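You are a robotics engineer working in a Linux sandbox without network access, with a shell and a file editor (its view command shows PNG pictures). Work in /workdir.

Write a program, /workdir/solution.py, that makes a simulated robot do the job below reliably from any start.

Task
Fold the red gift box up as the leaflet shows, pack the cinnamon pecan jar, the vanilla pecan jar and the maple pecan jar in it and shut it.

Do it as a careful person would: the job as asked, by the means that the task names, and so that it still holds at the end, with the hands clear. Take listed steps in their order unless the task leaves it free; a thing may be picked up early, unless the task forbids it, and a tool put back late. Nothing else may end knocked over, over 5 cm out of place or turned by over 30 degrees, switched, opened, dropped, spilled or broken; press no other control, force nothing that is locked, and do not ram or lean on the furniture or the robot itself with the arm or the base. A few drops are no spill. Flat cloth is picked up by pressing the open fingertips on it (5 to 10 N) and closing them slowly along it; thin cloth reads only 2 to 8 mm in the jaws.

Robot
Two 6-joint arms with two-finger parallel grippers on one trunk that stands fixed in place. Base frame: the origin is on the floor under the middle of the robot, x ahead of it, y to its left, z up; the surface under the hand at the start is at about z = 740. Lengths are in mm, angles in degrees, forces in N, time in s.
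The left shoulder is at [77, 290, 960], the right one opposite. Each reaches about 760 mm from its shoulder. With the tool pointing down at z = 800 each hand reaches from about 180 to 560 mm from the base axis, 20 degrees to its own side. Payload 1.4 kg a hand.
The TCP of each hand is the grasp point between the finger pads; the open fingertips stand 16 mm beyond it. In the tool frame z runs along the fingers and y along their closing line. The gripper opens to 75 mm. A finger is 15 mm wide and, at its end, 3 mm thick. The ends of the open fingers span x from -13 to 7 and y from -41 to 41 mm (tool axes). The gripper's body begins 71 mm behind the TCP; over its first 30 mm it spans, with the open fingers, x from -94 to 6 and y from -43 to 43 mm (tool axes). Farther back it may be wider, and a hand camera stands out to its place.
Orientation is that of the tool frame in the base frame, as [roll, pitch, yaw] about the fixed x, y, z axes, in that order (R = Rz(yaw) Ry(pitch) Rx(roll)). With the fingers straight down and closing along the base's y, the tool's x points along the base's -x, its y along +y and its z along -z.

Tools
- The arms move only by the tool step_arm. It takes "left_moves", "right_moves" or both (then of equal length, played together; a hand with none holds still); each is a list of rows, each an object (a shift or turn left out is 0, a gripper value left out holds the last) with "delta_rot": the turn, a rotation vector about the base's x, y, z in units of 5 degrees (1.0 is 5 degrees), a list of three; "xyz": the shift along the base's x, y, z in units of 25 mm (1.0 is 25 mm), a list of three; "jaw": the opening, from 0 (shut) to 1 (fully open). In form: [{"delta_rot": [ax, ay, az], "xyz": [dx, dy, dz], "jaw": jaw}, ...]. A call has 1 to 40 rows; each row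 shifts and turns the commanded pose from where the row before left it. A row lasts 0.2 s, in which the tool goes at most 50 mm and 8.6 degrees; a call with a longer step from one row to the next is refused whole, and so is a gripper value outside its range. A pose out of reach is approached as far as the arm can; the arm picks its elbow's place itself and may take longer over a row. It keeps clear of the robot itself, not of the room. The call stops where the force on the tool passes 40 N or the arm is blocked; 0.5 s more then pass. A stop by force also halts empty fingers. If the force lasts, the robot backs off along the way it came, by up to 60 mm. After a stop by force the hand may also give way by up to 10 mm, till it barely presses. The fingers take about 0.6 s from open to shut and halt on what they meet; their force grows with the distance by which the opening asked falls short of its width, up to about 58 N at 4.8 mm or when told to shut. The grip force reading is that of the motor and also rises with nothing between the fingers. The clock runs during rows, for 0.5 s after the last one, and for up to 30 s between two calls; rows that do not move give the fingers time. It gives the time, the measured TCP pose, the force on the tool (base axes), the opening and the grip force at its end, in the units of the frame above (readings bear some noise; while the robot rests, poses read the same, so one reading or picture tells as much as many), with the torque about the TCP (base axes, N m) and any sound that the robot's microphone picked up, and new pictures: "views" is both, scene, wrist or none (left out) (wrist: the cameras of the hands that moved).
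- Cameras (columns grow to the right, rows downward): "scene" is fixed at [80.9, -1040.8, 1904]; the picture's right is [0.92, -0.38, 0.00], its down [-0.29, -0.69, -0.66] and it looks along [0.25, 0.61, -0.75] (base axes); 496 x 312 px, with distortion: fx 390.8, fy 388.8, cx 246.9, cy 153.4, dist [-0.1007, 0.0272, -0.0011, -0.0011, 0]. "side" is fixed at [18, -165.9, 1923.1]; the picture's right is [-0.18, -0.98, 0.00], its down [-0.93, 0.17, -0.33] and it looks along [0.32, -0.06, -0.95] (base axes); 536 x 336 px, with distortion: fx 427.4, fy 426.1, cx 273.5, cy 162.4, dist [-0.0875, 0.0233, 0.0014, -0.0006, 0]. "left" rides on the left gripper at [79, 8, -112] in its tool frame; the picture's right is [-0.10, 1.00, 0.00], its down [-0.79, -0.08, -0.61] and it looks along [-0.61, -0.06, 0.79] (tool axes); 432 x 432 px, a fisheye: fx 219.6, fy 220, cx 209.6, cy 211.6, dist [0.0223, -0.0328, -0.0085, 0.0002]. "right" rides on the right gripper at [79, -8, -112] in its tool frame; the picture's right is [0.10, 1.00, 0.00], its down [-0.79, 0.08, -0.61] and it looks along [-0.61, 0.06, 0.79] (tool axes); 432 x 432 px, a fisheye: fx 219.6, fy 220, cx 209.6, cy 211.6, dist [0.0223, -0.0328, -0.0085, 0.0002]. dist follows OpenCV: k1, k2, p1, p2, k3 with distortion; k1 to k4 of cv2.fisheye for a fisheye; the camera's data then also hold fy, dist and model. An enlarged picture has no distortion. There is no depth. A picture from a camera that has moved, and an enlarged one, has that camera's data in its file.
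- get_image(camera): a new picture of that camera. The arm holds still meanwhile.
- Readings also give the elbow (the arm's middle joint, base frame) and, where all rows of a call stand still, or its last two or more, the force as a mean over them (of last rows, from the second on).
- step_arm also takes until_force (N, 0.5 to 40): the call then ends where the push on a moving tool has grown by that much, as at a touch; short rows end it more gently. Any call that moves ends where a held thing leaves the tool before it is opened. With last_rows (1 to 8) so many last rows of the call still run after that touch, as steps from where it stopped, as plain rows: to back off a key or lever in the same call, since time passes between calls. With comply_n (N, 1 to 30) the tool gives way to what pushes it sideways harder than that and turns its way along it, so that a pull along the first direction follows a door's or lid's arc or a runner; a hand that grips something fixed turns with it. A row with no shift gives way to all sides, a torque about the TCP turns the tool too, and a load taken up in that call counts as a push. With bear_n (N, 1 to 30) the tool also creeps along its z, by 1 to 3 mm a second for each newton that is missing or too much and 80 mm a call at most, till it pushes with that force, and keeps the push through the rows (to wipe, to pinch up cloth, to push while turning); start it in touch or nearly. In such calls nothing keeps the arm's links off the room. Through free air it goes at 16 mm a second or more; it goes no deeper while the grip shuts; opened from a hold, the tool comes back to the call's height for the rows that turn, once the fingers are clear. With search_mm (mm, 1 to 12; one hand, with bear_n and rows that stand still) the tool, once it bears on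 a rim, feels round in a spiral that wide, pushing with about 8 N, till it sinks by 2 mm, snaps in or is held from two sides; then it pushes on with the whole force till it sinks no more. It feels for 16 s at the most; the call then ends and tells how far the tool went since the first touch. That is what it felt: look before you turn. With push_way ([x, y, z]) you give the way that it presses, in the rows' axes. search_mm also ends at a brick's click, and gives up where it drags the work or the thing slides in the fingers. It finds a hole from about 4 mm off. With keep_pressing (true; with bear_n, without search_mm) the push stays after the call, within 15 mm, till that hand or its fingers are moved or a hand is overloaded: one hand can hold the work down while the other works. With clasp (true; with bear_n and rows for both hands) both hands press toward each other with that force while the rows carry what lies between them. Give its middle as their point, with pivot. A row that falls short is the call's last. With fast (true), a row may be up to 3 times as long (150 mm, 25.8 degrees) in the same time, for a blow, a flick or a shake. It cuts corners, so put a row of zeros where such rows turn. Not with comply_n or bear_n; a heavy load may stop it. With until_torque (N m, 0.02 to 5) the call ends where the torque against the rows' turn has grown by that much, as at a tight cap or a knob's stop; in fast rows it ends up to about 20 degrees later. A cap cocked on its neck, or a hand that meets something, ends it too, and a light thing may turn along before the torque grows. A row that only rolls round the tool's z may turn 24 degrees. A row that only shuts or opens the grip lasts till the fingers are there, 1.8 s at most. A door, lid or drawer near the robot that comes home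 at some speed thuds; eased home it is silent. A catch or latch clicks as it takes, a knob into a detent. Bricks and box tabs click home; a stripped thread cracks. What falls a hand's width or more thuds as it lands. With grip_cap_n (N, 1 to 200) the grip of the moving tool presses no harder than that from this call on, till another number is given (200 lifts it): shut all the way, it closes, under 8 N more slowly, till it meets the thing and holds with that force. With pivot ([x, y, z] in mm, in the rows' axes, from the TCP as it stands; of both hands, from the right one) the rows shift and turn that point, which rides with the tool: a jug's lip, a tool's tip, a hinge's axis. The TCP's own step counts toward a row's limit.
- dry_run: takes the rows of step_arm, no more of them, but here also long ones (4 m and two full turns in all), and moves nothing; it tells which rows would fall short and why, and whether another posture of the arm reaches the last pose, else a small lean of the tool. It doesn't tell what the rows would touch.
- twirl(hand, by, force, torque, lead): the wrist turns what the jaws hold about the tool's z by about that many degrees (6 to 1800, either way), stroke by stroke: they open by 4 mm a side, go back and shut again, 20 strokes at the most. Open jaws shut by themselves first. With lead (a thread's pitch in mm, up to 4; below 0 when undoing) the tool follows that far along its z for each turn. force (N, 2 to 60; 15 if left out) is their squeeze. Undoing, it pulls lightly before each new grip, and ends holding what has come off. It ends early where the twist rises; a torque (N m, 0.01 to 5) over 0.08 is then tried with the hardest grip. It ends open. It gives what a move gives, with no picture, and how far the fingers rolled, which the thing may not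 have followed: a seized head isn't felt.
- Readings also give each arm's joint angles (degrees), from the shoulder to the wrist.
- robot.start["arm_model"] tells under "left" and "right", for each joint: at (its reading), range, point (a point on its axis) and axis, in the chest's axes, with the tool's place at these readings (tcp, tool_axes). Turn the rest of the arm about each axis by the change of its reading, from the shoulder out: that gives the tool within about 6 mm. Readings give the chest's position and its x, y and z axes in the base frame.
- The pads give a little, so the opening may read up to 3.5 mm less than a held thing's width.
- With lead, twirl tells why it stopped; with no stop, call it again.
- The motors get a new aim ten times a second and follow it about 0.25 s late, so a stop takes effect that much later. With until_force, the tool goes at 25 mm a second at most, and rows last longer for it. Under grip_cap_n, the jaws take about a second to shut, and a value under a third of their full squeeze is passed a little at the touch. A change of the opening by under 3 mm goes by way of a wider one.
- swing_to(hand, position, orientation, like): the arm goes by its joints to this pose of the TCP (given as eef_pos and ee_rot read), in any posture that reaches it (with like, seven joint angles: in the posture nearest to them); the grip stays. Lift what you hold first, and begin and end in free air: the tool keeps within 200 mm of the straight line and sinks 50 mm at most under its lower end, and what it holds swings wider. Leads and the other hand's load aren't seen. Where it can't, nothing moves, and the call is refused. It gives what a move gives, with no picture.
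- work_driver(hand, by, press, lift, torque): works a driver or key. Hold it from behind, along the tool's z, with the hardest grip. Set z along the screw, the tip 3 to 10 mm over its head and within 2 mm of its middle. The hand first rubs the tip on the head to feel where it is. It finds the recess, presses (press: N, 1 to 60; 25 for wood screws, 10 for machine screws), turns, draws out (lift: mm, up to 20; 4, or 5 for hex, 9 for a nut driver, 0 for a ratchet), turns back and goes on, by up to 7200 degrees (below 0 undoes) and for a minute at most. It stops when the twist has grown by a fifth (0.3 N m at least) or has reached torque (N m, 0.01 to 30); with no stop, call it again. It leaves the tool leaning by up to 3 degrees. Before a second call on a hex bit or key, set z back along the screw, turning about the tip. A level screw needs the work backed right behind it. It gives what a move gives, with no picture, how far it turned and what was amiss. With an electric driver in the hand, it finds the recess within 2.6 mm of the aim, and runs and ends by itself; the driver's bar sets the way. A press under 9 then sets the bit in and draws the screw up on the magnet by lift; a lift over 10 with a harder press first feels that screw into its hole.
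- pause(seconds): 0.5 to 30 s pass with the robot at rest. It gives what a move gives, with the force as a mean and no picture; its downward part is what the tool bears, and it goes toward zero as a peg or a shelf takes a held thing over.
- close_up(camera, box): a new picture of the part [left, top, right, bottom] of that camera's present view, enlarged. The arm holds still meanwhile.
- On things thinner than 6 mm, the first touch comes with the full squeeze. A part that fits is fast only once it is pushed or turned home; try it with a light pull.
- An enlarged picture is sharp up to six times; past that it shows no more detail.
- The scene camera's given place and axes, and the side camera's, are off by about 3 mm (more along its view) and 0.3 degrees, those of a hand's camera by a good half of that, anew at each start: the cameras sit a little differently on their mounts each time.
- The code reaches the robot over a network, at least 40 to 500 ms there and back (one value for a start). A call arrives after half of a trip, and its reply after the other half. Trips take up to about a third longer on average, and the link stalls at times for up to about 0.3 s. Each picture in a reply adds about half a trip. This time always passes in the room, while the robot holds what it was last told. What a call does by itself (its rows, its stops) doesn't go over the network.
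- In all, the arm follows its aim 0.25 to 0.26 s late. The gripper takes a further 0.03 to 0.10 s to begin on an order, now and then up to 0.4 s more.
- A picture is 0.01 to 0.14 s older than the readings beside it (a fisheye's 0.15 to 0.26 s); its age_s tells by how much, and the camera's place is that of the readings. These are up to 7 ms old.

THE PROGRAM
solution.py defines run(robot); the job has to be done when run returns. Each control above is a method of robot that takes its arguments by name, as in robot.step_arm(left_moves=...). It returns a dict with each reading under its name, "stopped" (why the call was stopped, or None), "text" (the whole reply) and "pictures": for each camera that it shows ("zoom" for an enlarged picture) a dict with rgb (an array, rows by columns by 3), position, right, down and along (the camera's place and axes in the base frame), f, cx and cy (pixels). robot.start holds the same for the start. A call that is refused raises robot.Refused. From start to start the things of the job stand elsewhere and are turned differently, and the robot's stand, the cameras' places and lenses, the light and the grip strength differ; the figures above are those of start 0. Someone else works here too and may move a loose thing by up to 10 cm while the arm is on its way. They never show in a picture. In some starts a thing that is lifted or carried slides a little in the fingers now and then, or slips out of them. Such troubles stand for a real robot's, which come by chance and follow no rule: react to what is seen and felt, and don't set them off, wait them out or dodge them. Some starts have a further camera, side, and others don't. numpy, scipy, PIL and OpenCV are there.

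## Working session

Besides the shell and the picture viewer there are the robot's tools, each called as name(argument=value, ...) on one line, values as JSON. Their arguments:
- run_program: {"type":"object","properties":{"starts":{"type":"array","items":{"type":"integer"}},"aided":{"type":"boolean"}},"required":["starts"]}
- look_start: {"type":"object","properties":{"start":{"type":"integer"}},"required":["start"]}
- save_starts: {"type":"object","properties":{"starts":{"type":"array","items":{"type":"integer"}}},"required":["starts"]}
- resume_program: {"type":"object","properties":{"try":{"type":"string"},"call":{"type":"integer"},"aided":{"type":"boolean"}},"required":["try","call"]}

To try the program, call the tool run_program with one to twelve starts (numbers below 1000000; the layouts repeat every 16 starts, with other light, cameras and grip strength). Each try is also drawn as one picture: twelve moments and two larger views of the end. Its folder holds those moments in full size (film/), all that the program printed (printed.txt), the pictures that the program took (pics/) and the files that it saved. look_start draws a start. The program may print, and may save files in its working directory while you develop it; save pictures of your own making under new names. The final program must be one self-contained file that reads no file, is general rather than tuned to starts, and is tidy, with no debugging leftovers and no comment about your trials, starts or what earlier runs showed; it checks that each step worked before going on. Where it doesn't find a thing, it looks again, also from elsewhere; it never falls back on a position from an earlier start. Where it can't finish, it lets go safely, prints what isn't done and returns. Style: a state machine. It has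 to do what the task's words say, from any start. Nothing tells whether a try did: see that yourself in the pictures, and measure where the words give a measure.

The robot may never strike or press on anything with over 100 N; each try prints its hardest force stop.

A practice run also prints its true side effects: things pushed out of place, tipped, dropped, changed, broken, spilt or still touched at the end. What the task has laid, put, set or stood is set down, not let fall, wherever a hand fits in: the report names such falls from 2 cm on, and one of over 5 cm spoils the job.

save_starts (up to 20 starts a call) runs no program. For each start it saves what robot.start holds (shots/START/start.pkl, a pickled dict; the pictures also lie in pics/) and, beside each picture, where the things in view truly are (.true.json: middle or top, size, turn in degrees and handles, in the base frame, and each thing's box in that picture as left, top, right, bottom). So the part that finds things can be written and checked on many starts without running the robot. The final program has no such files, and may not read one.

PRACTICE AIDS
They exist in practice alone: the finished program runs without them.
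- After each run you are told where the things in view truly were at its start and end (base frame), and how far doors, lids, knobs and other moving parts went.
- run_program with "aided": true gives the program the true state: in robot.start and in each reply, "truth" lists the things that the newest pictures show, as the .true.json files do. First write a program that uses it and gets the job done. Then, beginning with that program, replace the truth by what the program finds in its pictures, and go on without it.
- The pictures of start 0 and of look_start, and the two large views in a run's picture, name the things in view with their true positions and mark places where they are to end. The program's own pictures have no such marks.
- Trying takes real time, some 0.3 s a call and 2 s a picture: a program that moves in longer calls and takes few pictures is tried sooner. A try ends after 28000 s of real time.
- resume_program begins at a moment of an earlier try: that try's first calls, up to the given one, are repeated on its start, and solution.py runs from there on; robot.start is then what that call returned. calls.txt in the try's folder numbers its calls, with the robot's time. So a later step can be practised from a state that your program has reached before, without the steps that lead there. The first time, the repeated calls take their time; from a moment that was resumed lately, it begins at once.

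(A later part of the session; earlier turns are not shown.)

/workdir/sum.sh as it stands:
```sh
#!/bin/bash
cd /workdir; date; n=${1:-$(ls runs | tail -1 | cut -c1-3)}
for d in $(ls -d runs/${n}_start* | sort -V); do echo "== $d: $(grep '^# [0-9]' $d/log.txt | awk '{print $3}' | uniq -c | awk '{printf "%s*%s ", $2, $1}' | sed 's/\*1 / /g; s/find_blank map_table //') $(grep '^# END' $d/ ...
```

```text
truly, parts that move: red gift box left inner wall turns from 90 (shut) to 0 (open) degrees: -0 at the start, -0.1 to 109.2 on the way, 98.1 at the end; red gift box left wall top turns from 90 (shut) to 0 (open) degrees: -0 at the start, -1.7 to 95 on the way, 81.2 at the end; red gift box left back ear turns from 90 (shut) to 0 (open) degrees: 0 at the start, 0 to 172 on the way, 89.5 at the end; red gift box left outer wall turns from 90 (shut) to 0 (open) degrees: -0 at the start, -0.1 to 90.4 on the way, 89.6 at the end; red gift box left lid wing turns from 90 (shut) to 0 (open) degrees: 0 at the start, 0 to 172 on the way, 98.7 at the end; red gift box front wall turns from 90 (shut) to 0 (open) degrees: 0 at the start, 0 to 161.7 on the way, 86.6 at the end; red gift box left front ear turns from 90 (shut) to 0 (open) degrees: -0 at the start, -78.9 to 158.3 on the way, 89.5 at the end; red gift box back wall turns from 90 (shut) to 0 (open) degrees: -0 at the start, -0.4 to 88.9 on the way, 84.6 at the end

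start 24: the program ran to its end; ended at 894 s after 677 calls; force stops 2, the hardest at 40 N; side effects: none; picture: runs/078_start24/film.png
truly, at the start (base frame, mm): red gift box middle [329.0, -112.0, 741.0], turned -107.0 degrees; cinnamon pecan jar middle [442.0, 289.0, 761.0], turned 74.0 degrees; red gift box inside top [333.0, -113.0, 743.0], turned -107.0 degrees; vanilla pecan jar middle [510.0, 152.0, 761.0], turned -16.0 degrees; maple pecan jar middle [315.0, -424.0, 761.0], turned -19.0 degrees; red gift box left wall top middle [380.0, 53.0, 741.0], turned to 0.0 degrees (shut 90.0, open 0.0); red gift box left front ear middle [283.0, 34.0, 741.0], turned to -0.0 degrees (shut 90.0, open 0.0); red gift box left inner wall middle [391.0, 86.0, 741.0], turned to 0.0 degrees (shut 90.0, open 0.0); red gift box left outer wall middle [370.0, 18.0, 741.0], turned to -0.0 degrees (shut 90.0, open 0.0); red gift box left back ear middle [450.0, -18.0, 741.0], turned to 0.0 degrees (shut 90.0, open 0.0); red gift box front wall middle [245.0, -85.0, 741.0], turned to 0.0 degrees (shut 90.0, open 0.0); large flame ring middle [305.0, 280.0, 749.0], turned -81.0 degrees; red gift box right outer wall middle [289.0, -241.0, 741.0], turned to -0.0 degrees (shut 90.0, open 0.0); red gift box right front ear middle [209.0, -205.0, 741.0], turned to -0.0 degrees (shut 90.0, open 0.0); red gift box back wall middle [415.0, -138.0, 741.0], turned to -0.0 degrees (shut 90.0, open 0.0); red gift box right wall top middle [278.0, -276.0, 741.0], turned to 0.0 degrees (shut 90.0, open 0.0)
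truly, at the end (base frame, mm): red gift box middle [407.0, 3.0, 741.0], turned -89.0 degrees; cinnamon pecan jar middle [396.0, -58.0, 764.0], turned 5.0 degrees; red gift box inside top [411.0, 4.0, 743.0], turned -89.0 degrees; maple pecan jar middle [397.0, 60.0, 764.0], turned 52.0 degrees; red gift box left wall top middle [405.0, 104.0, 807.0], turned to 77.6 degrees (shut 90.0, open 0.0); red gift box right wall top middle [410.0, -97.0, 807.0], turned to 76.3 degrees (shut 90.0, open 0.0); red gift box left lid wing middle [412.0, 95.0, 780.0], turned to 90.9 degrees (shut 90.0, open 0.0); red gift box left outer wall middle [405.0, 107.0, 774.0], turned to 89.7 degrees (shut 90.0, open 0.0); red gift box left inner wall middle [405.0, 100.0, 776.0], turned to 101.7 degrees (shut 90.0, open 0.0); red gift box right lid wing middle [416.0, -88.0, 780.0], turned to 91.4 degrees (shut 90.0, open 0.0); red gift box left front ear middle [372.0, 103.0, 774.0], turned to 89.5 degrees (shut 90.0, open 0.0); red gift box right outer wall middle [410.0, -100.0, 774.0], turned to 89.7 degrees (shut 90.0, open 0.0); red gift box right inner wall middle [409.0, -93.0, 776.0], turned to 102.9 degrees (shut 90.0, open 0.0); red gift box right front ear middle [377.0, -97.0, 774.0], turned to 89.5 degrees (shut 90.0, open 0.0); red gift box left back ear middle [438.0, 104.0, 774.0], turned to 89.5 degrees (shut 90.0, open 0.0); red gift box lid middle [413.0, 4.0, 804.0], turned to 96.3 degrees (shut 90.0, open 0.0)
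truly, parts that move: red gift box left wall top turns from 90 (shut) to 0 (open) degrees: 0 at the start, -2.2 to 80.8 on the way, 77.6 at the end; red gift box left front ear turns from 90 (shut) to 0 (open) degrees: -0 at the start, -78 to 158.8 on the way, 89.5 at the end; red gift box left inner wall turns from 90 (shut) to 0 (open) degrees: 0 at the start, 0 to 126.3 on the way, 101.7 at the end; red gift box left outer wall turns from 90 (shut) to 0 (open) degrees: -0 at the start, -0.3 to 90.5 on the way, 89.7 at the end; red gift box left back ear turns from 90 (shut) to 0 (open) degrees: 0 at the start, 0 to 172 on the way, 89.5 at the end; red gift box front wall turns from 90 (shut) to 0 (open) degrees: 0 at the start, 0 to 161.4 on the way, 87.2 at the end; red gift box right outer wall turns from 90 (shut) to 0 (open) degrees: -0 at the start, -0.9 to 90.4 on the way, 89.7 at the end; red gift box right front ear turns from 90 (shut) to 0 (open) degrees: -0 at the start, -78 to 159 on the way, 89.5 at the end

start 25: the program ran to its end; ended at 860 s after 541 calls; force stops 0; side effects: none; picture: runs/078_start25/film.png
truly, at the start (base frame, mm): red gift box middle [388.0, 30.0, 741.0], turned -82.0 degrees; cinnamon pecan jar middle [518.0, 240.0, 761.0], turned -59.0 degrees; red gift box inside top [392.0, 31.0, 743.0], turned -82.0 degrees; vanilla pecan jar middle [604.0, 217.0, 761.0], turned 11.0 degrees; maple pecan jar middle [361.0, -273.0, 761.0], turned -90.0 degrees; red gift box left wall top middle [364.0, 201.0, 741.0], turned to 0.0 degrees (shut 90.0, open 0.0); red gift box left inner wall middle [359.0, 236.0, 741.0], turned to 0.0 degrees (shut 90.0, open 0.0); red gift box left outer wall middle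 [369.0, 165.0, 741.0], turned to -0.0 degrees (shut 90.0, open 0.0); red gift box left front ear middle [284.0, 142.0, 741.0], turned to -0.0 degrees (shut 90.0, open 0.0); red gift box left back ear middle [458.0, 166.0, 741.0], turned to 0.0 degrees (shut 90.0, open 0.0); red gift box right front ear middle [319.0, -106.0, 741.0], turned to -0.0 degrees (shut 90.0, open 0.0); large flame ring middle [355.0, 380.0, 749.0], turned -81.0 degrees; red gift box front wall middle [300.0, 18.0, 741.0], turned to 0.0 degrees (shut 90.0, open 0.0); red gift box right outer wall middle [407.0, -104.0, 741.0], turned to -0.0 degrees (shut 90.0, open 0.0); red gift box right wall top middle [412.0, -140.0, 741.0], turned to 0.0 degrees (shut 90.0, open 0.0); red gift box left lid wing middle [547.0, 170.0, 741.0], turned to 0.0 degrees (shut 90.0, open 0.0)
truly, at the end (base frame, mm): red gift box middle [399.0, 12.0, 741.0], turned -88.0 degrees; cinnamon pecan jar middle [396.0, -42.0, 764.0], turned -117.0 degrees; vanilla pecan jar middle [398.0, 11.0, 764.0], turned -34.0 degrees; maple pecan jar middle [395.0, 67.0, 764.0], turned -17.0 degrees; red gift box right wall top middle [402.0, -88.0, 807.0], turned to 81.6 degrees (shut 90.0, open 0.0); red gift box left wall top middle [397.0, 112.0, 807.0], turned to 80.0 degrees (shut 90.0, open 0.0); red gift box right lid wing middle [411.0, -79.0, 781.0], turned to 91.3 degrees (shut 90.0, open 0.0); red gift box right outer wall middle [402.0, -92.0, 774.0], turned to 89.6 degrees (shut 90.0, open 0.0); red gift box right inner wall middle [402.0, -85.0, 776.0], turned to 97.7 degrees (shut 90.0, open 0.0); red gift box right front ear middle [371.0, -89.0, 773.0], turned to 89.5 degrees (shut 90.0, open 0.0); red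 gift box left lid wing middle [406.0, 103.0, 781.0], turned to 92.0 degrees (shut 90.0, open 0.0); red gift box left outer wall middle [397.0, 115.0, 774.0], turned to 89.6 degrees (shut 90.0, open 0.0); red gift box left inner wall middle [397.0, 108.0, 776.0], turned to 99.3 degrees (shut 90.0, open 0.0); red gift box left front ear middle [365.0, 111.0, 773.0], turned to 89.5 degrees (shut 90.0, open 0.0); red gift box left back ear middle [432.0, 113.0, 775.0], turned to 89.7 degrees (shut 90.0, open 0.0); red gift box lid middle [409.0, 12.0, 805.0], turned to 97.8 degrees (shut 90.0, open 0.0)
truly, parts that move: red gift box left wall top turns from 90 (shut) to 0 (open) degrees: 0 at the start, -2 to 84.3 on the way, 80 at the end; red gift box left inner wall turns from 90 (shut) to 0 (open) degrees: 0 at the start, 0 to 125 on the way, 99.3 at the end; red gift box left outer wall turns from 90 (shut) to 0 (open) degrees: -0 at the start, -0.2 to 90.5 on the way, 89.6 at the end; red gift box left front ear turns from 90 (shut) to 0 (open) degrees: -0 at the start, -76.3 to 159.9 on the way, 89.5 at the end; red gift box left back ear turns from 90 (shut) to 0 (open) degrees: 0 at the start, 0 to 172 on the way, 89.7 at the end; red gift box right front ear turns from 90 (shut) to 0 (open) degrees: -0 at the start, -76.3 to 158.4 on the way, 89.5 at the end; red gift box front wall turns from 90 (shut) to 0 (open) degrees: 0 at the start, 0 to 160.8 on the way, 90.2 at the end; red gift box right outer wall turns from 90 (shut) to 0 (open) degrees: -0 at the start, -1 to 90.4 on the way, 89.6 at the end

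start 26: the program ran to its end; ended at 851 s after 526 calls; force stops 0; side effects: none; picture: runs/078_start26/film.png
truly, at the start (base frame, mm): red gift box middle [430.0, 31.0, 741.0], turned -101.0 degrees; cinnamon pecan jar middle [448.0, 409.0, 761.0], turned -86.0 degrees; red gift box inside top [434.0, 30.0, 743.0], turned -101.0 degrees; vanilla pecan jar middle [544.0, 417.0, 761.0], turned 45.0 degrees; maple pecan jar middle [339.0, -411.0, 761.0], turned 77.0 degrees; red gift box left front ear middle [367.0, 170.0, 741.0], turned to -0.0 degrees (shut 90.0, open 0.0); red gift box left wall top middle [462.0, 200.0, 741.0], turned to 0.0 degrees (shut 90.0, open 0.0); red gift box left inner wall middle [469.0, 234.0, 741.0], turned to 0.0 degrees (shut 90.0, open 0.0); red gift box left outer wall middle [455.0, 165.0, 741.0], turned to -0.0 degrees (shut 90.0, open 0.0); large flame ring middle [305.0, 330.0, 749.0], turned -81.0 degrees; red gift box right front ear middle [320.0, -75.0, 741.0], turned to -0.0 degrees (shut 90.0, open 0.0); red gift box front wall middle [343.0, 48.0, 741.0], turned to 0.0 degrees (shut 90.0, open 0.0); red gift box right outer wall middle [404.0, -103.0, 741.0], turned to -0.0 degrees (shut 90.0, open 0.0); red gift box right wall top middle [397.0, -138.0, 741.0], turned to 0.0 degrees (shut 90.0, open 0.0); red gift box left back ear middle [539.0, 137.0, 741.0], turned to 0.0 degrees (shut 90.0, open 0.0); red gift box right inner wall middle [391.0, -172.0, 741.0], turned to 0.0 degrees (shut 90.0, open 0.0)
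truly, at the end (base frame, mm): red gift box middle [392.0, 23.0, 741.0], turned -90.0 degrees; cinnamon pecan jar middle [392.0, -32.0, 764.0], turned -167.0 degrees; red gift box inside top [396.0, 23.0, 743.0], turned -90.0 degrees; vanilla pecan jar middle [394.0, 19.0, 764.0], turned -36.0 degrees; maple pecan jar middle [393.0, 81.0, 764.0], turned 167.0 degrees; red gift box left wall top middle [392.0, 123.0, 807.0], turned to 76.2 degrees (shut 90.0, open 0.0); red gift box right wall top middle [391.0, -77.0, 807.0], turned to 76.7 degrees (shut 90.0, open 0.0); red gift box left outer wall middle [392.0, 127.0, 774.0], turned to 89.7 degrees (shut 90.0, open 0.0); red gift box left lid wing middle [403.0, 114.0, 780.0], turned to 93.2 degrees (shut 90.0, open 0.0); red gift box left inner wall middle [392.0, 120.0, 776.0], turned to 103.0 degrees (shut 90.0, open 0.0); red gift box left front ear middle [359.0, 123.0, 774.0], turned to 89.5 degrees (shut 90.0, open 0.0); red gift box right outer wall middle [391.0, -80.0, 774.0], turned to 89.7 degrees (shut 90.0, open 0.0); red gift box right lid wing middle [402.0, -68.0, 780.0], turned to 92.7 degrees (shut 90.0, open 0.0); red gift box right inner wall middle [391.0, -73.0, 776.0], turned to 102.5 degrees (shut 90.0, open 0.0); red gift box left back ear middle [427.0, 123.0, 776.0], turned to 89.8 degrees (shut 90.0, open 0.0); red gift box right front ear middle [359.0, -77.0, 774.0], turned to 89.5 degrees (shut 90.0, open 0.0)
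truly, parts that move: red gift box left front ear turns from 90 (shut) to 0 (open) degrees: -0 at the start, -78.7 to 160.1 on the way, 89.5 at the end; red gift box left wall top turns from 90 (shut) to 0 (open) degrees: 0 at the start, -2.2 to 80.6 on the way, 76.2 at the end; red gift box left inner wall turns from 90 (shut) to 0 (open) degrees: 0 at the start, 0 to 125.1 on the way, 103 at the end; red gift box left outer wall turns from 90 (shut) to 0 (open) degrees: -0 at the start, -0.2 to 90.5 on the way, 89.7 at the end; red gift box right front ear turns from 90 (shut) to 0 (open) degrees: -0 at the start, -78.7 to 158.6 on the way, 89.5 at the end; red gift box front wall turns from 90 (shut) to 0 (open) degrees: 0 at the start, 0 to 161.6 on the way, 87.9 at the end; red gift box right outer wall turns from 90 (shut) to 0 (open) degrees: -0 at the start, -0.1 to 90.5 on the way, 89.7 at the end; red gift box right wall top turns from 90 (shut) to 0 (open) degrees: 0 at the start, -2.4 to 80.2 on the way, 76.7 at the end

start 27: the program ran to its end; ended at 937 s after 621 calls; force stops 0; side effects: none; picture: runs/078_start27/film.png
truly, at the start (base frame, mm): red gift box middle [400.0, 8.0, 741.0], turned -67.0 degrees; cinnamon pecan jar middle [576.0, 395.0, 761.0], turned 140.0 degrees; red gift box inside top [403.0, 10.0, 743.0], turned -67.0 degrees; vanilla pecan jar middle [411.0, 260.0, 761.0], turned 46.0 degrees; maple pecan jar middle [315.0, -401.0, 761.0], turned 3.0 degrees; red gift box left wall top middle [333.0, 166.0, 741.0], turned to 0.0 degrees (shut 90.0, open 0.0); red gift box left outer wall middle [347.0, 133.0, 741.0], turned to -0.0 degrees (shut 90.0, open 0.0); red gift box left inner wall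 middle [319.0, 199.0, 741.0], turned to 0.0 degrees (shut 90.0, open 0.0); red gift box left back ear middle [432.0, 157.0, 741.0], turned to 0.0 degrees (shut 90.0, open 0.0); large flame ring middle [305.0, 280.0, 749.0], turned -81.0 degrees; red gift box left front ear middle [270.0, 89.0, 741.0], turned to -0.0 degrees (shut 90.0, open 0.0); red gift box left lid wing middle [517.0, 184.0, 741.0], turned to 0.0 degrees (shut 90.0, open 0.0); red gift box front wall middle [318.0, -27.0, 741.0], turned to 0.0 degrees (shut 90.0, open 0.0); red gift box back wall middle [482.0, 43.0, 741.0], turned to -0.0 degrees (shut 90.0, open 0.0); red gift box right front ear middle [368.0, -141.0, 741.0], turned to -0.0 degrees (shut 90.0, open 0.0); red gift box lid middle [562.0, 77.0, 741.0], turned to -0.0 degrees (shut 90.0, open 0.0)
truly, at the end (base frame, mm): red gift box middle [401.0, 16.0, 741.0], turned -91.0 degrees; cinnamon pecan jar middle [397.0, -37.0, 764.0], turned 59.0 degrees; red gift box inside top [405.0, 16.0, 743.0], turned -91.0 degrees; maple pecan jar middle [394.0, 71.0, 764.0], turned 64.0 degrees; red gift box right wall top middle [398.0, -84.0, 807.0], turned to 77.0 degrees (shut 90.0, open 0.0); red gift box left wall top middle [403.0, 116.0, 808.0], turned to 72.0 degrees (shut 90.0, open 0.0); red gift box right lid wing middle [403.0, -74.0, 782.0], turned to 96.2 degrees (shut 90.0, open 0.0); red gift box left lid wing middle [408.0, 105.0, 782.0], turned to 97.4 degrees (shut 90.0, open 0.0); red gift box right outer wall middle [398.0, -88.0, 774.0], turned to 89.7 degrees (shut 90.0, open 0.0); red gift box right inner wall middle [398.0, -81.0, 776.0], turned to 102.2 degrees (shut 90.0, open 0.0); red gift box left outer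 wall middle [404.0, 119.0, 774.0], turned to 89.8 degrees (shut 90.0, open 0.0); red gift box left inner wall middle [403.0, 112.0, 777.0], turned to 107.0 degrees (shut 90.0, open 0.0); red gift box right front ear middle [367.0, -84.0, 773.0], turned to 89.5 degrees (shut 90.0, open 0.0); red gift box left front ear middle [372.0, 117.0, 773.0], turned to 89.5 degrees (shut 90.0, open 0.0); red gift box right back ear middle [431.0, -85.0, 774.0], turned to 89.5 degrees (shut 90.0, open 0.0); red gift box left back ear middle [436.0, 115.0, 774.0], turned to 89.5 degrees (shut 90.0, open 0.0)
truly, parts that move: red gift box left wall top turns from 90 (shut) to 0 (open) degrees: 0 at the start, -2 to 80.5 on the way, 72 at the end; red gift box left outer wall turns from 90 (shut) to 0 (open) degrees: -0 at the start, -1 to 90.5 on the way, 89.8 at the end; red gift box left inner wall turns from 90 (shut) to 0 (open) degrees: 0 at the start, 0 to 124.4 on the way, 107 at the end; red gift box left back ear turns from 90 (shut) to 0 (open) degrees: 0 at the start, 0 to 172 on the way, 89.5 at the end; red gift box left front ear turns from 90 (shut) to 0 (open) degrees: -0 at the start, -78.8 to 160.1 on the way, 89.5 at the end; red gift box left lid wing turns from 90 (shut) to 0 (open) degrees: 0 at the start, 0 to 172 on the way, 97.4 at the end; red gift box front wall turns from 90 (shut) to 0 (open) degrees: 0 at the start, 0 to 161.6 on the way, 89.9 at the end; red gift box back wall turns from 90 (shut) to 0 (open) degrees: -0 at the start, -0.4 to 88.5 on the way, 87.4 at the end

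start 31: the program ran to its end; ended at 708 s after 502 calls; force stops 0; side effects: none; picture: runs/078_start31/film.png
truly, at the start (base frame, mm): red gift box middle [446.0, -84.0, 741.0], turned -87.0 degrees; cinnamon pecan jar middle [386.0, 225.0, 761.0], turned -117.0 degrees; red gift box inside top [450.0, -84.0, 743.0], turned -87.0 degrees; vanilla pecan jar middle [539.0, 175.0, 761.0], turned 154.0 degrees; maple pecan jar middle [299.0, -465.0, 761.0], turned -154.0 degrees; red gift box right front ear middle [365.0, -214.0, 741.0], turned to -0.0 degrees (shut 90.0, open 0.0); red gift box right outer wall middle [453.0, -220.0, 741.0], turned to -0.0 degrees (shut 90.0, open 0.0); red gift box right wall top middle [455.0, -256.0, 741.0], turned to 0.0 degrees (shut 90.0, open 0.0); red gift box right inner wall middle [457.0, -291.0, 741.0], turned to 0.0 degrees (shut 90.0, open 0.0); red gift box front wall middle [357.0, -89.0, 741.0], turned to 0.0 degrees (shut 90.0, open 0.0); red gift box left front ear middle [351.0, 36.0, 741.0], turned to -0.0 degrees (shut 90.0, open 0.0); red gift box right back ear middle [540.0, -204.0, 741.0], turned to 0.0 degrees (shut 90.0, open 0.0); large flame ring middle [305.0, 230.0, 749.0], turned -81.0 degrees; red gift box back wall middle [535.0, -79.0, 741.0], turned to -0.0 degrees (shut 90.0, open 0.0); red gift box left wall top middle [436.0, 88.0, 741.0], turned to 0.0 degrees (shut 90.0, open 0.0); red gift box left outer wall middle [438.0, 52.0, 741.0], turned to -0.0 degrees (shut 90.0, open 0.0)
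truly, at the end (base frame, mm): red gift box middle [403.0, 16.0, 741.0], turned -90.0 degrees; red gift box inside top [407.0, 16.0, 743.0], turned -90.0 degrees; vanilla pecan jar middle [400.0, 13.0, 764.0], turned 95.0 degrees; maple pecan jar middle [403.0, 72.0, 764.0], turned -74.0 degrees; red gift box left wall top middle [403.0, 116.0, 807.0], turned to 81.0 degrees (shut 90.0, open 0.0); red gift box right wall top middle [403.0, -84.0, 807.0], turned to 83.2 degrees (shut 90.0, open 0.0); red gift box left lid wing middle [413.0, 107.0, 780.0], turned to 91.7 degrees (shut 90.0, open 0.0); red gift box left outer wall middle [403.0, 119.0, 774.0], turned to 89.6 degrees (shut 90.0, open 0.0); red gift box right outer wall middle [403.0, -88.0, 774.0], turned to 89.6 degrees (shut 90.0, open 0.0); red gift box left inner wall middle [403.0, 112.0, 776.0], turned to 98.3 degrees (shut 90.0, open 0.0); red gift box left front ear middle [370.0, 116.0, 774.0], turned to 89.5 degrees (shut 90.0, open 0.0); red gift box right inner wall middle [403.0, -81.0, 775.0], turned to 96.2 degrees (shut 90.0, open 0.0); red gift box right front ear middle [369.0, -84.0, 774.0], turned to 89.5 degrees (shut 90.0, open 0.0); red gift box left back ear middle [438.0, 116.0, 775.0], turned to 89.5 degrees (shut 90.0, open 0.0); red gift box lid middle [412.0, 16.0, 804.0], turned to 99.0 degrees (shut 90.0, open 0.0); large flame ring middle [305.0, 230.0, 749.0], turned -81.0 degrees
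truly, parts that move: red gift box right front ear turns from 90 (shut) to 0 (open) degrees: -0 at the start, -78.5 to 158 on the way, 89.5 at the end; red gift box right outer wall turns from 90 (shut) to 0 (open) degrees: -0 at the start, -1.1 to 90.4 on the way, 89.6 at the end; red gift box right wall top turns from 90 (shut) to 0 (open) degrees: 0 at the start, -2.8 to 87.8 on the way, 83.2 at the end; red gift box right inner wall turns from 90 (shut) to 0 (open) degrees: 0 at the start, 0 to 122.8 on the way, 96.2 at the end; red gift box front wall turns from 90 (shut) to 0 (open) degrees: 0 at the start, 0 to 161.6 on the way, 86.4 at the end; red gift box left front ear turns from 90 (shut) to 0 (open) degrees: -0 at the start, -78.5 to 160.4 on the way, 89.5 at the end; red gift box right back ear turns from 90 (shut) to 0 (open) degrees: 0 at the start, 0 to 172 on the way, 89.5 at the end; red gift box back wall turns from 90 (shut) to 0 (open) degrees: -0 at the start, -0.4 to 89.4 on the way, 83.4 at the end

start 33: the program ran to its end; ended at 880 s after 656 calls; force stops 5, the hardest at 70 N; side effects: stove crown large was pushed out of place; picture: runs/078_start33/film.png
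truly, at the start (base frame, mm): red gift box middle [404.0, -176.0, 741.0], turned -65.0 degrees; cinnamon pecan jar middle [677.0, 51.0, 761.0], turned -100.0 degrees; red gift box inside top [408.0, -174.0, 743.0], turned -65.0 degrees; vanilla pecan jar middle [485.0, 178.0, 761.0], turned 94.0 degrees; maple pecan jar middle [304.0, -457.0, 761.0], turned 18.0 degrees; red gift box front wall middle [324.0, -214.0, 741.0], turned to 0.0 degrees (shut 90.0, open 0.0); red gift box right front ear middle [378.0, -327.0, 741.0], turned to -0.0 degrees (shut 90.0, open 0.0); red gift box left front ear middle [271.0, -101.0, 741.0], turned to -0.0 degrees (shut 90.0, open 0.0); large flame ring middle [305.0, 230.0, 749.0], turned -81.0 degrees; red gift box right outer wall middle [462.0, -299.0, 741.0], turned to -0.0 degrees (shut 90.0, open 0.0); red gift box left outer wall middle [346.0, -53.0, 741.0], turned to -0.0 degrees (shut 90.0, open 0.0); red gift box right wall top middle [478.0, -331.0, 741.0], turned to 0.0 degrees (shut 90.0, open 0.0); red gift box back wall middle [485.0, -138.0, 741.0], turned to -0.0 degrees (shut 90.0, open 0.0); red gift box left wall top middle [330.0, -21.0, 741.0], turned to 0.0 degrees (shut 90.0, open 0.0); red gift box right inner wall middle [493.0, -363.0, 741.0], turned to 0.0 degrees (shut 90.0, open 0.0); red gift box right back ear middle [537.0, -251.0, 741.0], turned to 0.0 degrees (shut 90.0, open 0.0)
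truly, at the end (base frame, mm): red gift box middle [400.0, -5.0, 741.0], turned -91.0 degrees; cinnamon pecan jar middle [388.0, -57.0, 764.0], turned -161.0 degrees; red gift box inside top [404.0, -5.0, 743.0], turned -91.0 degrees; vanilla pecan jar middle [390.0, -2.0, 764.0], turned 42.0 degrees; maple pecan jar middle [393.0, 52.0, 764.0], turned 98.0 degrees; red gift box left front ear middle [370.0, 96.0, 774.0], turned to 89.5 degrees (shut 90.0, open 0.0); red gift box left wall top middle [402.0, 95.0, 807.0], turned to 74.7 degrees (shut 90.0, open 0.0); red gift box left outer wall middle [402.0, 98.0, 774.0], turned to 89.7 degrees (shut 90.0, open 0.0); red gift box left inner wall middle [402.0, 91.0, 776.0], turned to 104.4 degrees (shut 90.0, open 0.0); red gift box left lid wing middle [412.0, 85.0, 780.0], turned to 92.5 degrees (shut 90.0, open 0.0); red gift box left back ear middle [438.0, 94.0, 775.0], turned to 89.5 degrees (shut 90.0, open 0.0); large flame ring middle [311.0, 41.0, 749.0], turned 129.0 degrees; red gift box front wall middle [342.0, -4.0, 774.0], turned to 87.6 degrees (shut 90.0, open 0.0); red gift box tuck flap middle [351.0, -4.0, 773.0], turned to 79.6 degrees (shut 90.0, open 0.0); red gift box lid middle [409.0, -6.0, 804.0], turned to 99.1 degrees (shut 90.0, open 0.0); red gift box back wall middle [460.0, -7.0, 774.0], turned to 83.1 degrees (shut 90.0, open 0.0)
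truly, parts that move: red gift box front wall turns from 90 (shut) to 0 (open) degrees: 0 at the start, 0 to 160.9 on the way, 87.6 at the end; red gift box right front ear turns from 90 (shut) to 0 (open) degrees: -0 at the start, -76.4 to 159.5 on the way, 89.5 at the end; red gift box left front ear turns from 90 (shut) to 0 (open) degrees: -0 at the start, -76.4 to 159 on the way, 89.5 at the end; red gift box right outer wall turns from 90 (shut) to 0 (open) degrees: -0 at the start, -0.2 to 90.4 on the way, 89.6 at the end; red gift box left outer wall turns from 90 (shut) to 0 (open) degrees: -0 at the start, -0.1 to 90.5 on the way, 89.7 at the end; red gift box right wall top turns from 90 (shut) to 0 (open) degrees: 0 at the start, -2.3 to 85.8 on the way, 82.7 at the end; red gift box back wall turns from 90 (shut) to 0 (open) degrees: -0 at the start, -0.4 to 90.3 on the way, 83.1 at the end; red gift box left wall top turns from 90 (shut) to 0 (open) degrees: 0 at the start, -2.5 to 80.7 on the way, 74.7 at the end

start 36: the program ran to its end; ended at 710 s after 487 calls; force stops 0; side effects: none; picture: runs/078_start36/film.png
truly, at the start (base frame, mm): red gift box middle [312.0, 64.0, 741.0], turned -91.0 degrees; cinnamon pecan jar middle [411.0, 401.0, 761.0], turned 44.0 degrees; red gift box inside top [316.0, 64.0, 743.0], turned -91.0 degrees; vanilla pecan jar middle [394.0, 294.0, 761.0], turned -68.0 degrees; maple pecan jar middle [328.0, -422.0, 761.0], turned -39.0 degrees; red gift box left outer wall middle [315.0, 200.0, 741.0], turned to -0.0 degrees (shut 90.0, open 0.0); red gift box left wall top middle [316.0, 236.0, 741.0], turned to 0.0 degrees (shut 90.0, open 0.0); red gift box left inner wall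 middle [316.0, 271.0, 741.0], turned to 0.0 degrees (shut 90.0, open 0.0); red gift box left back ear middle [402.0, 187.0, 741.0], turned to 0.0 degrees (shut 90.0, open 0.0); red gift box left front ear middle [227.0, 191.0, 741.0], turned to -0.0 degrees (shut 90.0, open 0.0); red gift box left lid wing middle [491.0, 176.0, 741.0], turned to 0.0 degrees (shut 90.0, open 0.0); red gift box back wall middle [401.0, 62.0, 741.0], turned to -0.0 degrees (shut 90.0, open 0.0); red gift box right outer wall middle [309.0, -72.0, 741.0], turned to -0.0 degrees (shut 90.0, open 0.0); red gift box right front ear middle [222.0, -59.0, 741.0], turned to -0.0 degrees (shut 90.0, open 0.0); red gift box right wall top middle [308.0, -108.0, 741.0], turned to 0.0 degrees (shut 90.0, open 0.0); large flame ring middle [255.0, 380.0, 749.0], turned -81.0 degrees
truly, at the end (base frame, mm): red gift box middle [399.0, 8.0, 741.0], turned -88.0 degrees; cinnamon pecan jar middle [405.0, -48.0, 764.0], turned -45.0 degrees; vanilla pecan jar middle [405.0, 6.0, 764.0], turned -136.0 degrees; maple pecan jar middle [397.0, 66.0, 764.0], turned 31.0 degrees; red gift box left wall top middle [396.0, 108.0, 807.0], turned to 80.5 degrees (shut 90.0, open 0.0); red gift box right wall top middle [402.0, -92.0, 807.0], turned to 78.8 degrees (shut 90.0, open 0.0); red gift box left lid wing middle [403.0, 100.0, 780.0], turned to 92.1 degrees (shut 90.0, open 0.0); red gift box left outer wall middle [396.0, 112.0, 774.0], turned to 89.6 degrees (shut 90.0, open 0.0); red gift box left inner wall middle [396.0, 105.0, 776.0], turned to 98.8 degrees (shut 90.0, open 0.0); red gift box left front ear middle [363.0, 107.0, 774.0], turned to 89.5 degrees (shut 90.0, open 0.0); red gift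 box right outer wall middle [402.0, -95.0, 774.0], turned to 89.6 degrees (shut 90.0, open 0.0); red gift box right inner wall middle [402.0, -88.0, 776.0], turned to 100.5 degrees (shut 90.0, open 0.0); red gift box right front ear middle [370.0, -93.0, 774.0], turned to 89.5 degrees (shut 90.0, open 0.0); red gift box left back ear middle [430.0, 109.0, 774.0], turned to 89.5 degrees (shut 90.0, open 0.0); red gift box lid middle [405.0, 8.0, 804.0], turned to 96.5 degrees (shut 90.0, open 0.0); red gift box tuck flap middle [348.0, 7.0, 773.0], turned to 82.6 degrees (shut 90.0, open 0.0)
truly, parts that move: red gift box left outer wall turns from 90 (shut) to 0 (open) degrees: -0 at the start, -0.2 to 90.5 on the way, 89.6 at the end; red gift box left wall top turns from 90 (shut) to 0 (open) degrees: 0 at the start, -2.1 to 84.6 on the way, 80.5 at the end; red gift box left inner wall turns from 90 (shut) to 0 (open) degrees: 0 at the start, -0.1 to 125.4 on the way, 98.8 at the end; red gift box left back ear turns from 90 (shut) to 0 (open) degrees: 0 at the start, 0 to 172 on the way, 89.5 at the end; red gift box left front ear turns from 90 (shut) to 0 (open) degrees: -0 at the start, -77.3 to 158.5 on the way, 89.5 at the end; red gift box left lid wing turns from 90 (shut) to 0 (open) degrees: 0 at the start, -1.6 to 172 on the way, 92.1 at the end; red gift box back wall turns from 90 (shut) to 0 (open) degrees: -0 at the start, -0.3 to 91.3 on the way, 85.9 at the end; red gift box right outer wall turns from 90 (shut) to 0 (open) degrees: -0 at the start, -0.1 to 90.5 on the way, 89.6 at the end

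start 39: the program ran to its end; ended at 720 s after 523 calls; force stops 0; side effects: none; picture: runs/078_start39/film.png
truly, at the start (base frame, mm): red gift box middle [407.0, -108.0, 741.0], turned -49.0 degrees; cinnamon pecan jar middle [450.0, 256.0, 761.0], turned -38.0 degrees; red gift box inside top [410.0, -105.0, 743.0], turned -49.0 degrees; vanilla pecan jar middle [566.0, 241.0, 761.0], turned -128.0 degrees; maple pecan jar middle [343.0, -402.0, 761.0], turned -28.0 degrees; red gift box front wall middle [341.0, -166.0, 741.0], turned to 0.0 degrees (shut 90.0, open 0.0); red gift box right front ear middle [423.0, -259.0, 741.0], turned to -0.0 degrees (shut 90.0, open 0.0); red gift box left front ear middle [259.0, -71.0, 741.0], turned to -0.0 degrees (shut 90.0, open 0.0); red gift box right outer wall middle [497.0, -210.0, 741.0], turned to -0.0 degrees (shut 90.0, open 0.0); red gift box back wall middle [475.0, -49.0, 741.0], turned to -0.0 degrees (shut 90.0, open 0.0); red gift box right wall top middle [520.0, -237.0, 741.0], turned to 0.0 degrees (shut 90.0, open 0.0); red gift box left outer wall middle [318.0, -5.0, 741.0], turned to -0.0 degrees (shut 90.0, open 0.0); red gift box right back ear middle [556.0, -144.0, 741.0], turned to 0.0 degrees (shut 90.0, open 0.0); red gift box right inner wall middle [543.0, -264.0, 741.0], turned to 0.0 degrees (shut 90.0, open 0.0); red gift box left wall top middle [295.0, 22.0, 741.0], turned to -0.0 degrees (shut 90.0, open 0.0); red gift box left back ear middle [391.0, 44.0, 741.0], turned to 0.0 degrees (shut 90.0, open 0.0)
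truly, at the end (base frame, mm): red gift box middle [397.0, 7.0, 741.0], turned -91.0 degrees; cinnamon pecan jar middle [394.0, -53.0, 764.0], turned -99.0 degrees; red gift box inside top [401.0, 7.0, 743.0], turned -91.0 degrees; vanilla pecan jar middle [392.0, 2.0, 764.0], turned 171.0 degrees; maple pecan jar middle [395.0, 64.0, 764.0], turned 61.0 degrees; red gift box left wall top middle [398.0, 107.0, 807.0], turned to 77.5 degrees (shut 90.0, open 0.0); red gift box right wall top middle [395.0, -93.0, 807.0], turned to 80.3 degrees (shut 90.0, open 0.0); red gift box left lid wing middle [400.0, 98.0, 780.0], turned to 91.3 degrees (shut 90.0, open 0.0); red gift box left outer wall middle [398.0, 110.0, 774.0], turned to 89.7 degrees (shut 90.0, open 0.0); red gift box left inner wall middle [398.0, 103.0, 776.0], turned to 101.7 degrees (shut 90.0, open 0.0); red gift box left front ear middle [365.0, 107.0, 773.0], turned to 89.5 degrees (shut 90.0, open 0.0); red gift box right lid wing middle [397.0, -85.0, 780.0], turned to 91.2 degrees (shut 90.0, open 0.0); red gift box right outer wall middle [395.0, -97.0, 774.0], turned to 89.6 degrees (shut 90.0, open 0.0); red gift box right inner wall middle [395.0, -90.0, 776.0], turned to 98.9 degrees (shut 90.0, open 0.0); red gift box right front ear middle [363.0, -93.0, 773.0], turned to 89.5 degrees (shut 90.0, open 0.0); red gift box left back ear middle [429.0, 107.0, 772.0], turned to 89.5 degrees (shut 90.0, open 0.0)
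truly, parts that move: red gift box front wall turns from 90 (shut) to 0 (open) degrees: 0 at the start, 0 to 161.8 on the way, 88.2 at the end; red gift box right front ear turns from 90 (shut) to 0 (open) degrees: -0 at the start, -78.9 to 158 on the way, 89.5 at the end; red gift box left front ear turns from 90 (shut) to 0 (open) degrees: -0 at the start, -78.9 to 160 on the way, 89.5 at the end; red gift box right outer wall turns from 90 (shut) to 0 (open) degrees: -0 at the start, -0.1 to 90.4 on the way, 89.6 at the end; red gift box back wall turns from 90 (shut) to 0 (open) degrees: -0 at the start, -0.4 to 90.5 on the way, 90.5 at the end; red gift box right wall top turns from 90 (shut) to 0 (open) degrees: 0 at the start, -2.4 to 84.5 on the way, 80.3 at the end; red gift box left outer wall turns from 90 (shut) to 0 (open) degrees: -0 at the start, -0.2 to 90.5 on the way, 89.7 at the end; red gift box right back ear turns from 90 (shut) to 0 (open) degrees: 0 at the start, 0 to 172 on the way, 89.5 at the end

start 44: the program ran to its end; ended at 138 s after 217 calls; force stops 0; side effects: none; picture: runs/078_start44/film.png
truly, at the start (base frame, mm): red gift box middle [346.0, 105.0, 741.0], turned 142.0 degrees; cinnamon pecan jar middle [531.0, 373.0, 761.0], turned 173.0 degrees; red gift box inside top [343.0, 102.0, 743.0], turned 142.0 degrees; vanilla pecan jar middle [393.0, 444.0, 761.0], turned -38.0 degrees; maple pecan jar middle [206.0, -441.0, 761.0], turned -162.0 degrees; red gift box lid middle [236.0, -33.0, 741.0], turned to -0.0 degrees (shut 90.0, open 0.0); red gift box back wall middle [290.0, 35.0, 741.0], turned to -0.0 degrees (shut 90.0, open 0.0); red gift box left lid wing middle [327.0, -105.0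, 741.0], turned to 0.0 degrees (shut 90.0, open 0.0); red gift box tuck flap middle [184.0, -99.0, 741.0], turned to -0.0 degrees (shut 90.0, open 0.0); red gift box left back ear middle [389.0, -41.0, 741.0], turned to 0.0 degrees (shut 90.0, open 0.0); red gift box right lid wing middle [145.0, 39.0, 741.0], turned to 0.0 degrees (shut 90.0, open 0.0); red gift box right back ear middle [193.0, 114.0, 741.0], turned to 0.0 degrees (shut 90.0, open 0.0); red gift box left outer wall middle [452.0, 21.0, 741.0], turned to -0.0 degrees (shut 90.0, open 0.0); red gift box left wall top middle [480.0, -2.0, 741.0], turned to 0.0 degrees (shut 90.0, open 0.0); large flame ring middle [255.0, 330.0, 749.0], turned -81.0 degrees; red gift box right outer wall middle [239.0, 189.0, 741.0], turned to -0.0 degrees (shut 90.0, open 0.0)
truly, at the end (base frame, mm): red gift box middle [346.0, 105.0, 741.0], turned 142.0 degrees; cinnamon pecan jar middle [531.0, 373.0, 761.0], turned 173.0 degrees; red gift box inside top [343.0, 102.0, 743.0], turned 142.0 degrees; vanilla pecan jar middle [393.0, 444.0, 761.0], turned -38.0 degrees; maple pecan jar middle [206.0, -441.0, 761.0], turned -162.0 degrees; ramekin middle [395.0, -370.0, 763.0], turned -86.0 degrees; red gift box right front ear middle [302.0, 251.0, 741.0], turned to -0.0 degrees (shut 90.0, open 0.0); red gift box front wall middle [401.0, 175.0, 741.0], turned to 0.0 degrees (shut 90.0, open 0.0); large flame ring middle [255.0, 330.0, 749.0], turned -81.0 degrees; red gift box right outer wall middle [239.0, 189.0, 741.0], turned to -0.0 degrees (shut 90.0, open 0.0); red gift box left front ear middle [498.0, 96.0, 741.0], turned to -0.0 degrees (shut 90.0, open 0.0); red gift box right wall top middle [211.0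, 212.0, 741.0], turned to 0.0 degrees (shut 90.0, open 0.0); red gift box right inner wall middle [183.0, 234.0, 741.0], turned to 0.0 degrees (shut 90.0, open 0.0); red gift box tuck flap middle [184.0, -99.0, 741.0], turned to -0.0 degrees (shut 90.0, open 0.0); red gift box left lid wing middle [327.0, -105.0, 741.0], turned to 0.0 degrees (shut 90.0, open 0.0); red gift box left outer wall middle [452.0, 21.0, 741.0], turned to -0.0 degrees (shut 90.0, open 0.0)
truly, parts that move: red gift box lid turns from 90 (shut) to 0 (open) degrees: -0 at the start, -0 to -0 on the way, -0 at the end; red gift box back wall turns from 90 (shut) to 0 (open) degrees: -0 at the start, -0 to -0 on the way, -0 at the end; red gift box left lid wing turns from 90 (shut) to 0 (open) degrees: 0 at the start, 0 to 0 on the way, 0 at the end; red gift box tuck flap turns from 90 (shut) to 0 (open) degrees: -0 at the start, -0 to -0 on the way, -0 at the end; red gift box left back ear turns from 90 (shut) to 0 (open) degrees: 0 at the start, 0 to 0 on the way, 0 at the end; red gift box right lid wing turns from 90 (shut) to 0 (open) degrees: 0 at the start, 0 to 0 on the way, 0 at the end; red gift box right back ear turns from 90 (shut) to 0 (open) degrees: 0 at the start, 0 to 0 on the way, 0 at the end; red gift box left outer wall turns from 90 (shut) to 0 (open) degrees: -0 at the start, -0 to -0 on the way, -0 at the end
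```

```bash
cd /workdir && ./sum.sh
```

```text
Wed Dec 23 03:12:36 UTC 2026
== runs/078_start17: clear_jars*9  # END clear_jars t=136 real=169 cpu=20
  !! putting the jars out of the way: the cinnamon jar is not where it was	# 43 clear_jars
  !! putting the jars out of the way: the cinnamon jar is not where it was	# 75 clear_jars
  !! putting the jars out of the way: the cinnamon jar is not where it was	# 103 clear_jars
  !! putting the jars out of the way: the left hand cannot reach	# 131 clear_jars
  !! putting the jars out of the way: the cinnamon jar is not where it was	# END clear_jars
== runs/078_start19: clear_jars*4 place_blank*2 front_wall*7 front_ears*2 back_ears*8 side_walls*4 lock_left*2 lock_right*2 pack_jars*6 fold_wings*3 shut_lid*6  # END done t=1017 real=1129 cpu=28
  !! putting the jars out of the way: the vanilla jar is not where it was	# 35 clear_jars
  !! packing the jars: the cinnamon jar is not where it was	# 448 pack_jars
  !! shutting the lid: a hand cannot reach	# 591 shut_lid
  !! shutting the lid: the fingers missed the tuck flap	# 614 shut_lid
  !! shutting the lid: the fingers missed the tuck flap	# 637 shut_lid
  !! shutting the lid: a hand cannot reach	# 646 shut_lid
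== runs/078_start23: clear_jars*2 place_blank*2 front_wall*5 front_ears*2 back_ears*6 side_walls*3 lock_left*2 lock_right*2 pack_jars*4 fold_wings*4 shut_lid*3  # END done t=723 real=836 cpu=20
== runs/078_start24: clear_jars*3 place_blank*2 front_wall*5 front_ears*2 back_ears*13 side_walls*4 lock_left*2 lock_right*2 pack_jars*4 fold_wings*3 shut_lid*3  # END done t=894 real=1031 cpu=24
  !! folding the back ears in: stopped in row 10 (left hand): the force on the tool passed its limit at 40 N	# 230 back_ears
  !! folding the back ears in: stopped in row 10 (left hand): the force on the tool passed its limit at 40 N	# 273 back_ears
== runs/078_start25: clear_jars*3 place_blank*2 front_wall*5 front_ears*2 back_ears*6 side_walls*4 lock_left*2 lock_right*2 pack_jars*6 fold_wings*3 shut_lid*3  # END done t=859 real=924 cpu=23
  !! packing the jars: the vanilla jar is not where it was	# 397 pack_jars
== runs/078_start26: clear_jars place_blank*2 front_wall*5 front_ears*2 back_ears*6 side_walls*4 lock_left*2 lock_right*2 pack_jars*6 fold_wings*4 shut_lid*3  # END done t=850 real=977 cpu=22
  !! packing the jars: the jar is not in the fingers	# 337 pack_jars
== runs/078_start27: clear_jars*2 place_blank*2 front_wall*5 front_ears*2 back_ears*8 side_walls*4 lock_left*2 lock_right*2 pack_jars*4 fold_wings*8 shut_lid*3  # END done t=936 real=1041 cpu=25
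  !! folding the lid wings in: stopped in row 26 (left hand): the arm was blocked (arm near the other arm); the commanded pose is 	# 475 fold_wings
  !! folding the lid wings in: the fingers missed the wings	# 507 fold_wings
== runs/078_start31: clear_jars*3 place_blank*2 front_wall*5 front_ears*2 back_ears*6 side_walls*3 lock_left*2 lock_right*2 pack_jars*4 fold_wings*3 shut_lid*3  # END done t=707 real=818 cpu=20
== runs/078_start33: clear_jars*5 place_blank*2 front_wall*5 front_ears*2 back_ears*7 side_walls*4 lock_left*2 lock_right*2 pack_jars*4 fold_wings*3 shut_lid*9  # END shut_lid t=880 real=1014 cpu=29
  !! putting the jars out of the way: the cinnamon jar is not where it was	# 38 clear_jars
  !! shutting the lid: the box is not where it was	# 577 shut_lid
  !! shutting the lid: stopped in row 13 (left hand): the force on the tool passed its limit at 40 N	# 604 shut_lid
  !! shutting the lid: stopped in row 9 (left hand): the force on the tool passed its limit at 44 N	# 616 shut_lid
  !! shutting the lid: stopped in row 9 (left hand): the force on the tool passed its limit at 70 N	# 628 shut_lid
  !! shutting the lid: stopped in row 9 (left hand): the force on the tool passed its limit at 58 N	# 640 shut_lid
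  !! shutting the lid: stopped in row 8 (left hand): the force on the tool passed its limit at 56 N	# END shut_lid
== runs/078_start36: clear_jars*3 place_blank*2 front_wall*5 front_ears*2 back_ears*6 side_walls*3 lock_left*2 lock_right*2 pack_jars*4 fold_wings*3 shut_lid*3  # END done t=709 real=809 cpu=20
== runs/078_start39: clear_jars*2 place_blank*2 front_wall*5 front_ears*2 back_ears*6 side_walls*4 lock_left*2 lock_right*2 pack_jars*4 fold_wings*3 shut_lid*3  # END done t=719 real=865 cpu=20
== runs/078_start44: clear_jars*9  # END clear_jars t=138 real=176 cpu=16
  !! putting the jars out of the way: the maple jar is not where it was	# 52 clear_jars
  !! putting the jars out of the way: the maple jar is not where it was	# 93 clear_jars
  !! putting the jars out of the way: the maple jar is not where it was	# 135 clear_jars
  !! putting the jars out of the way: the maple jar is not where it was	# 174 clear_jars
  !! putting the jars out of the way: the maple jar is not where it was	# END clear_jars
```

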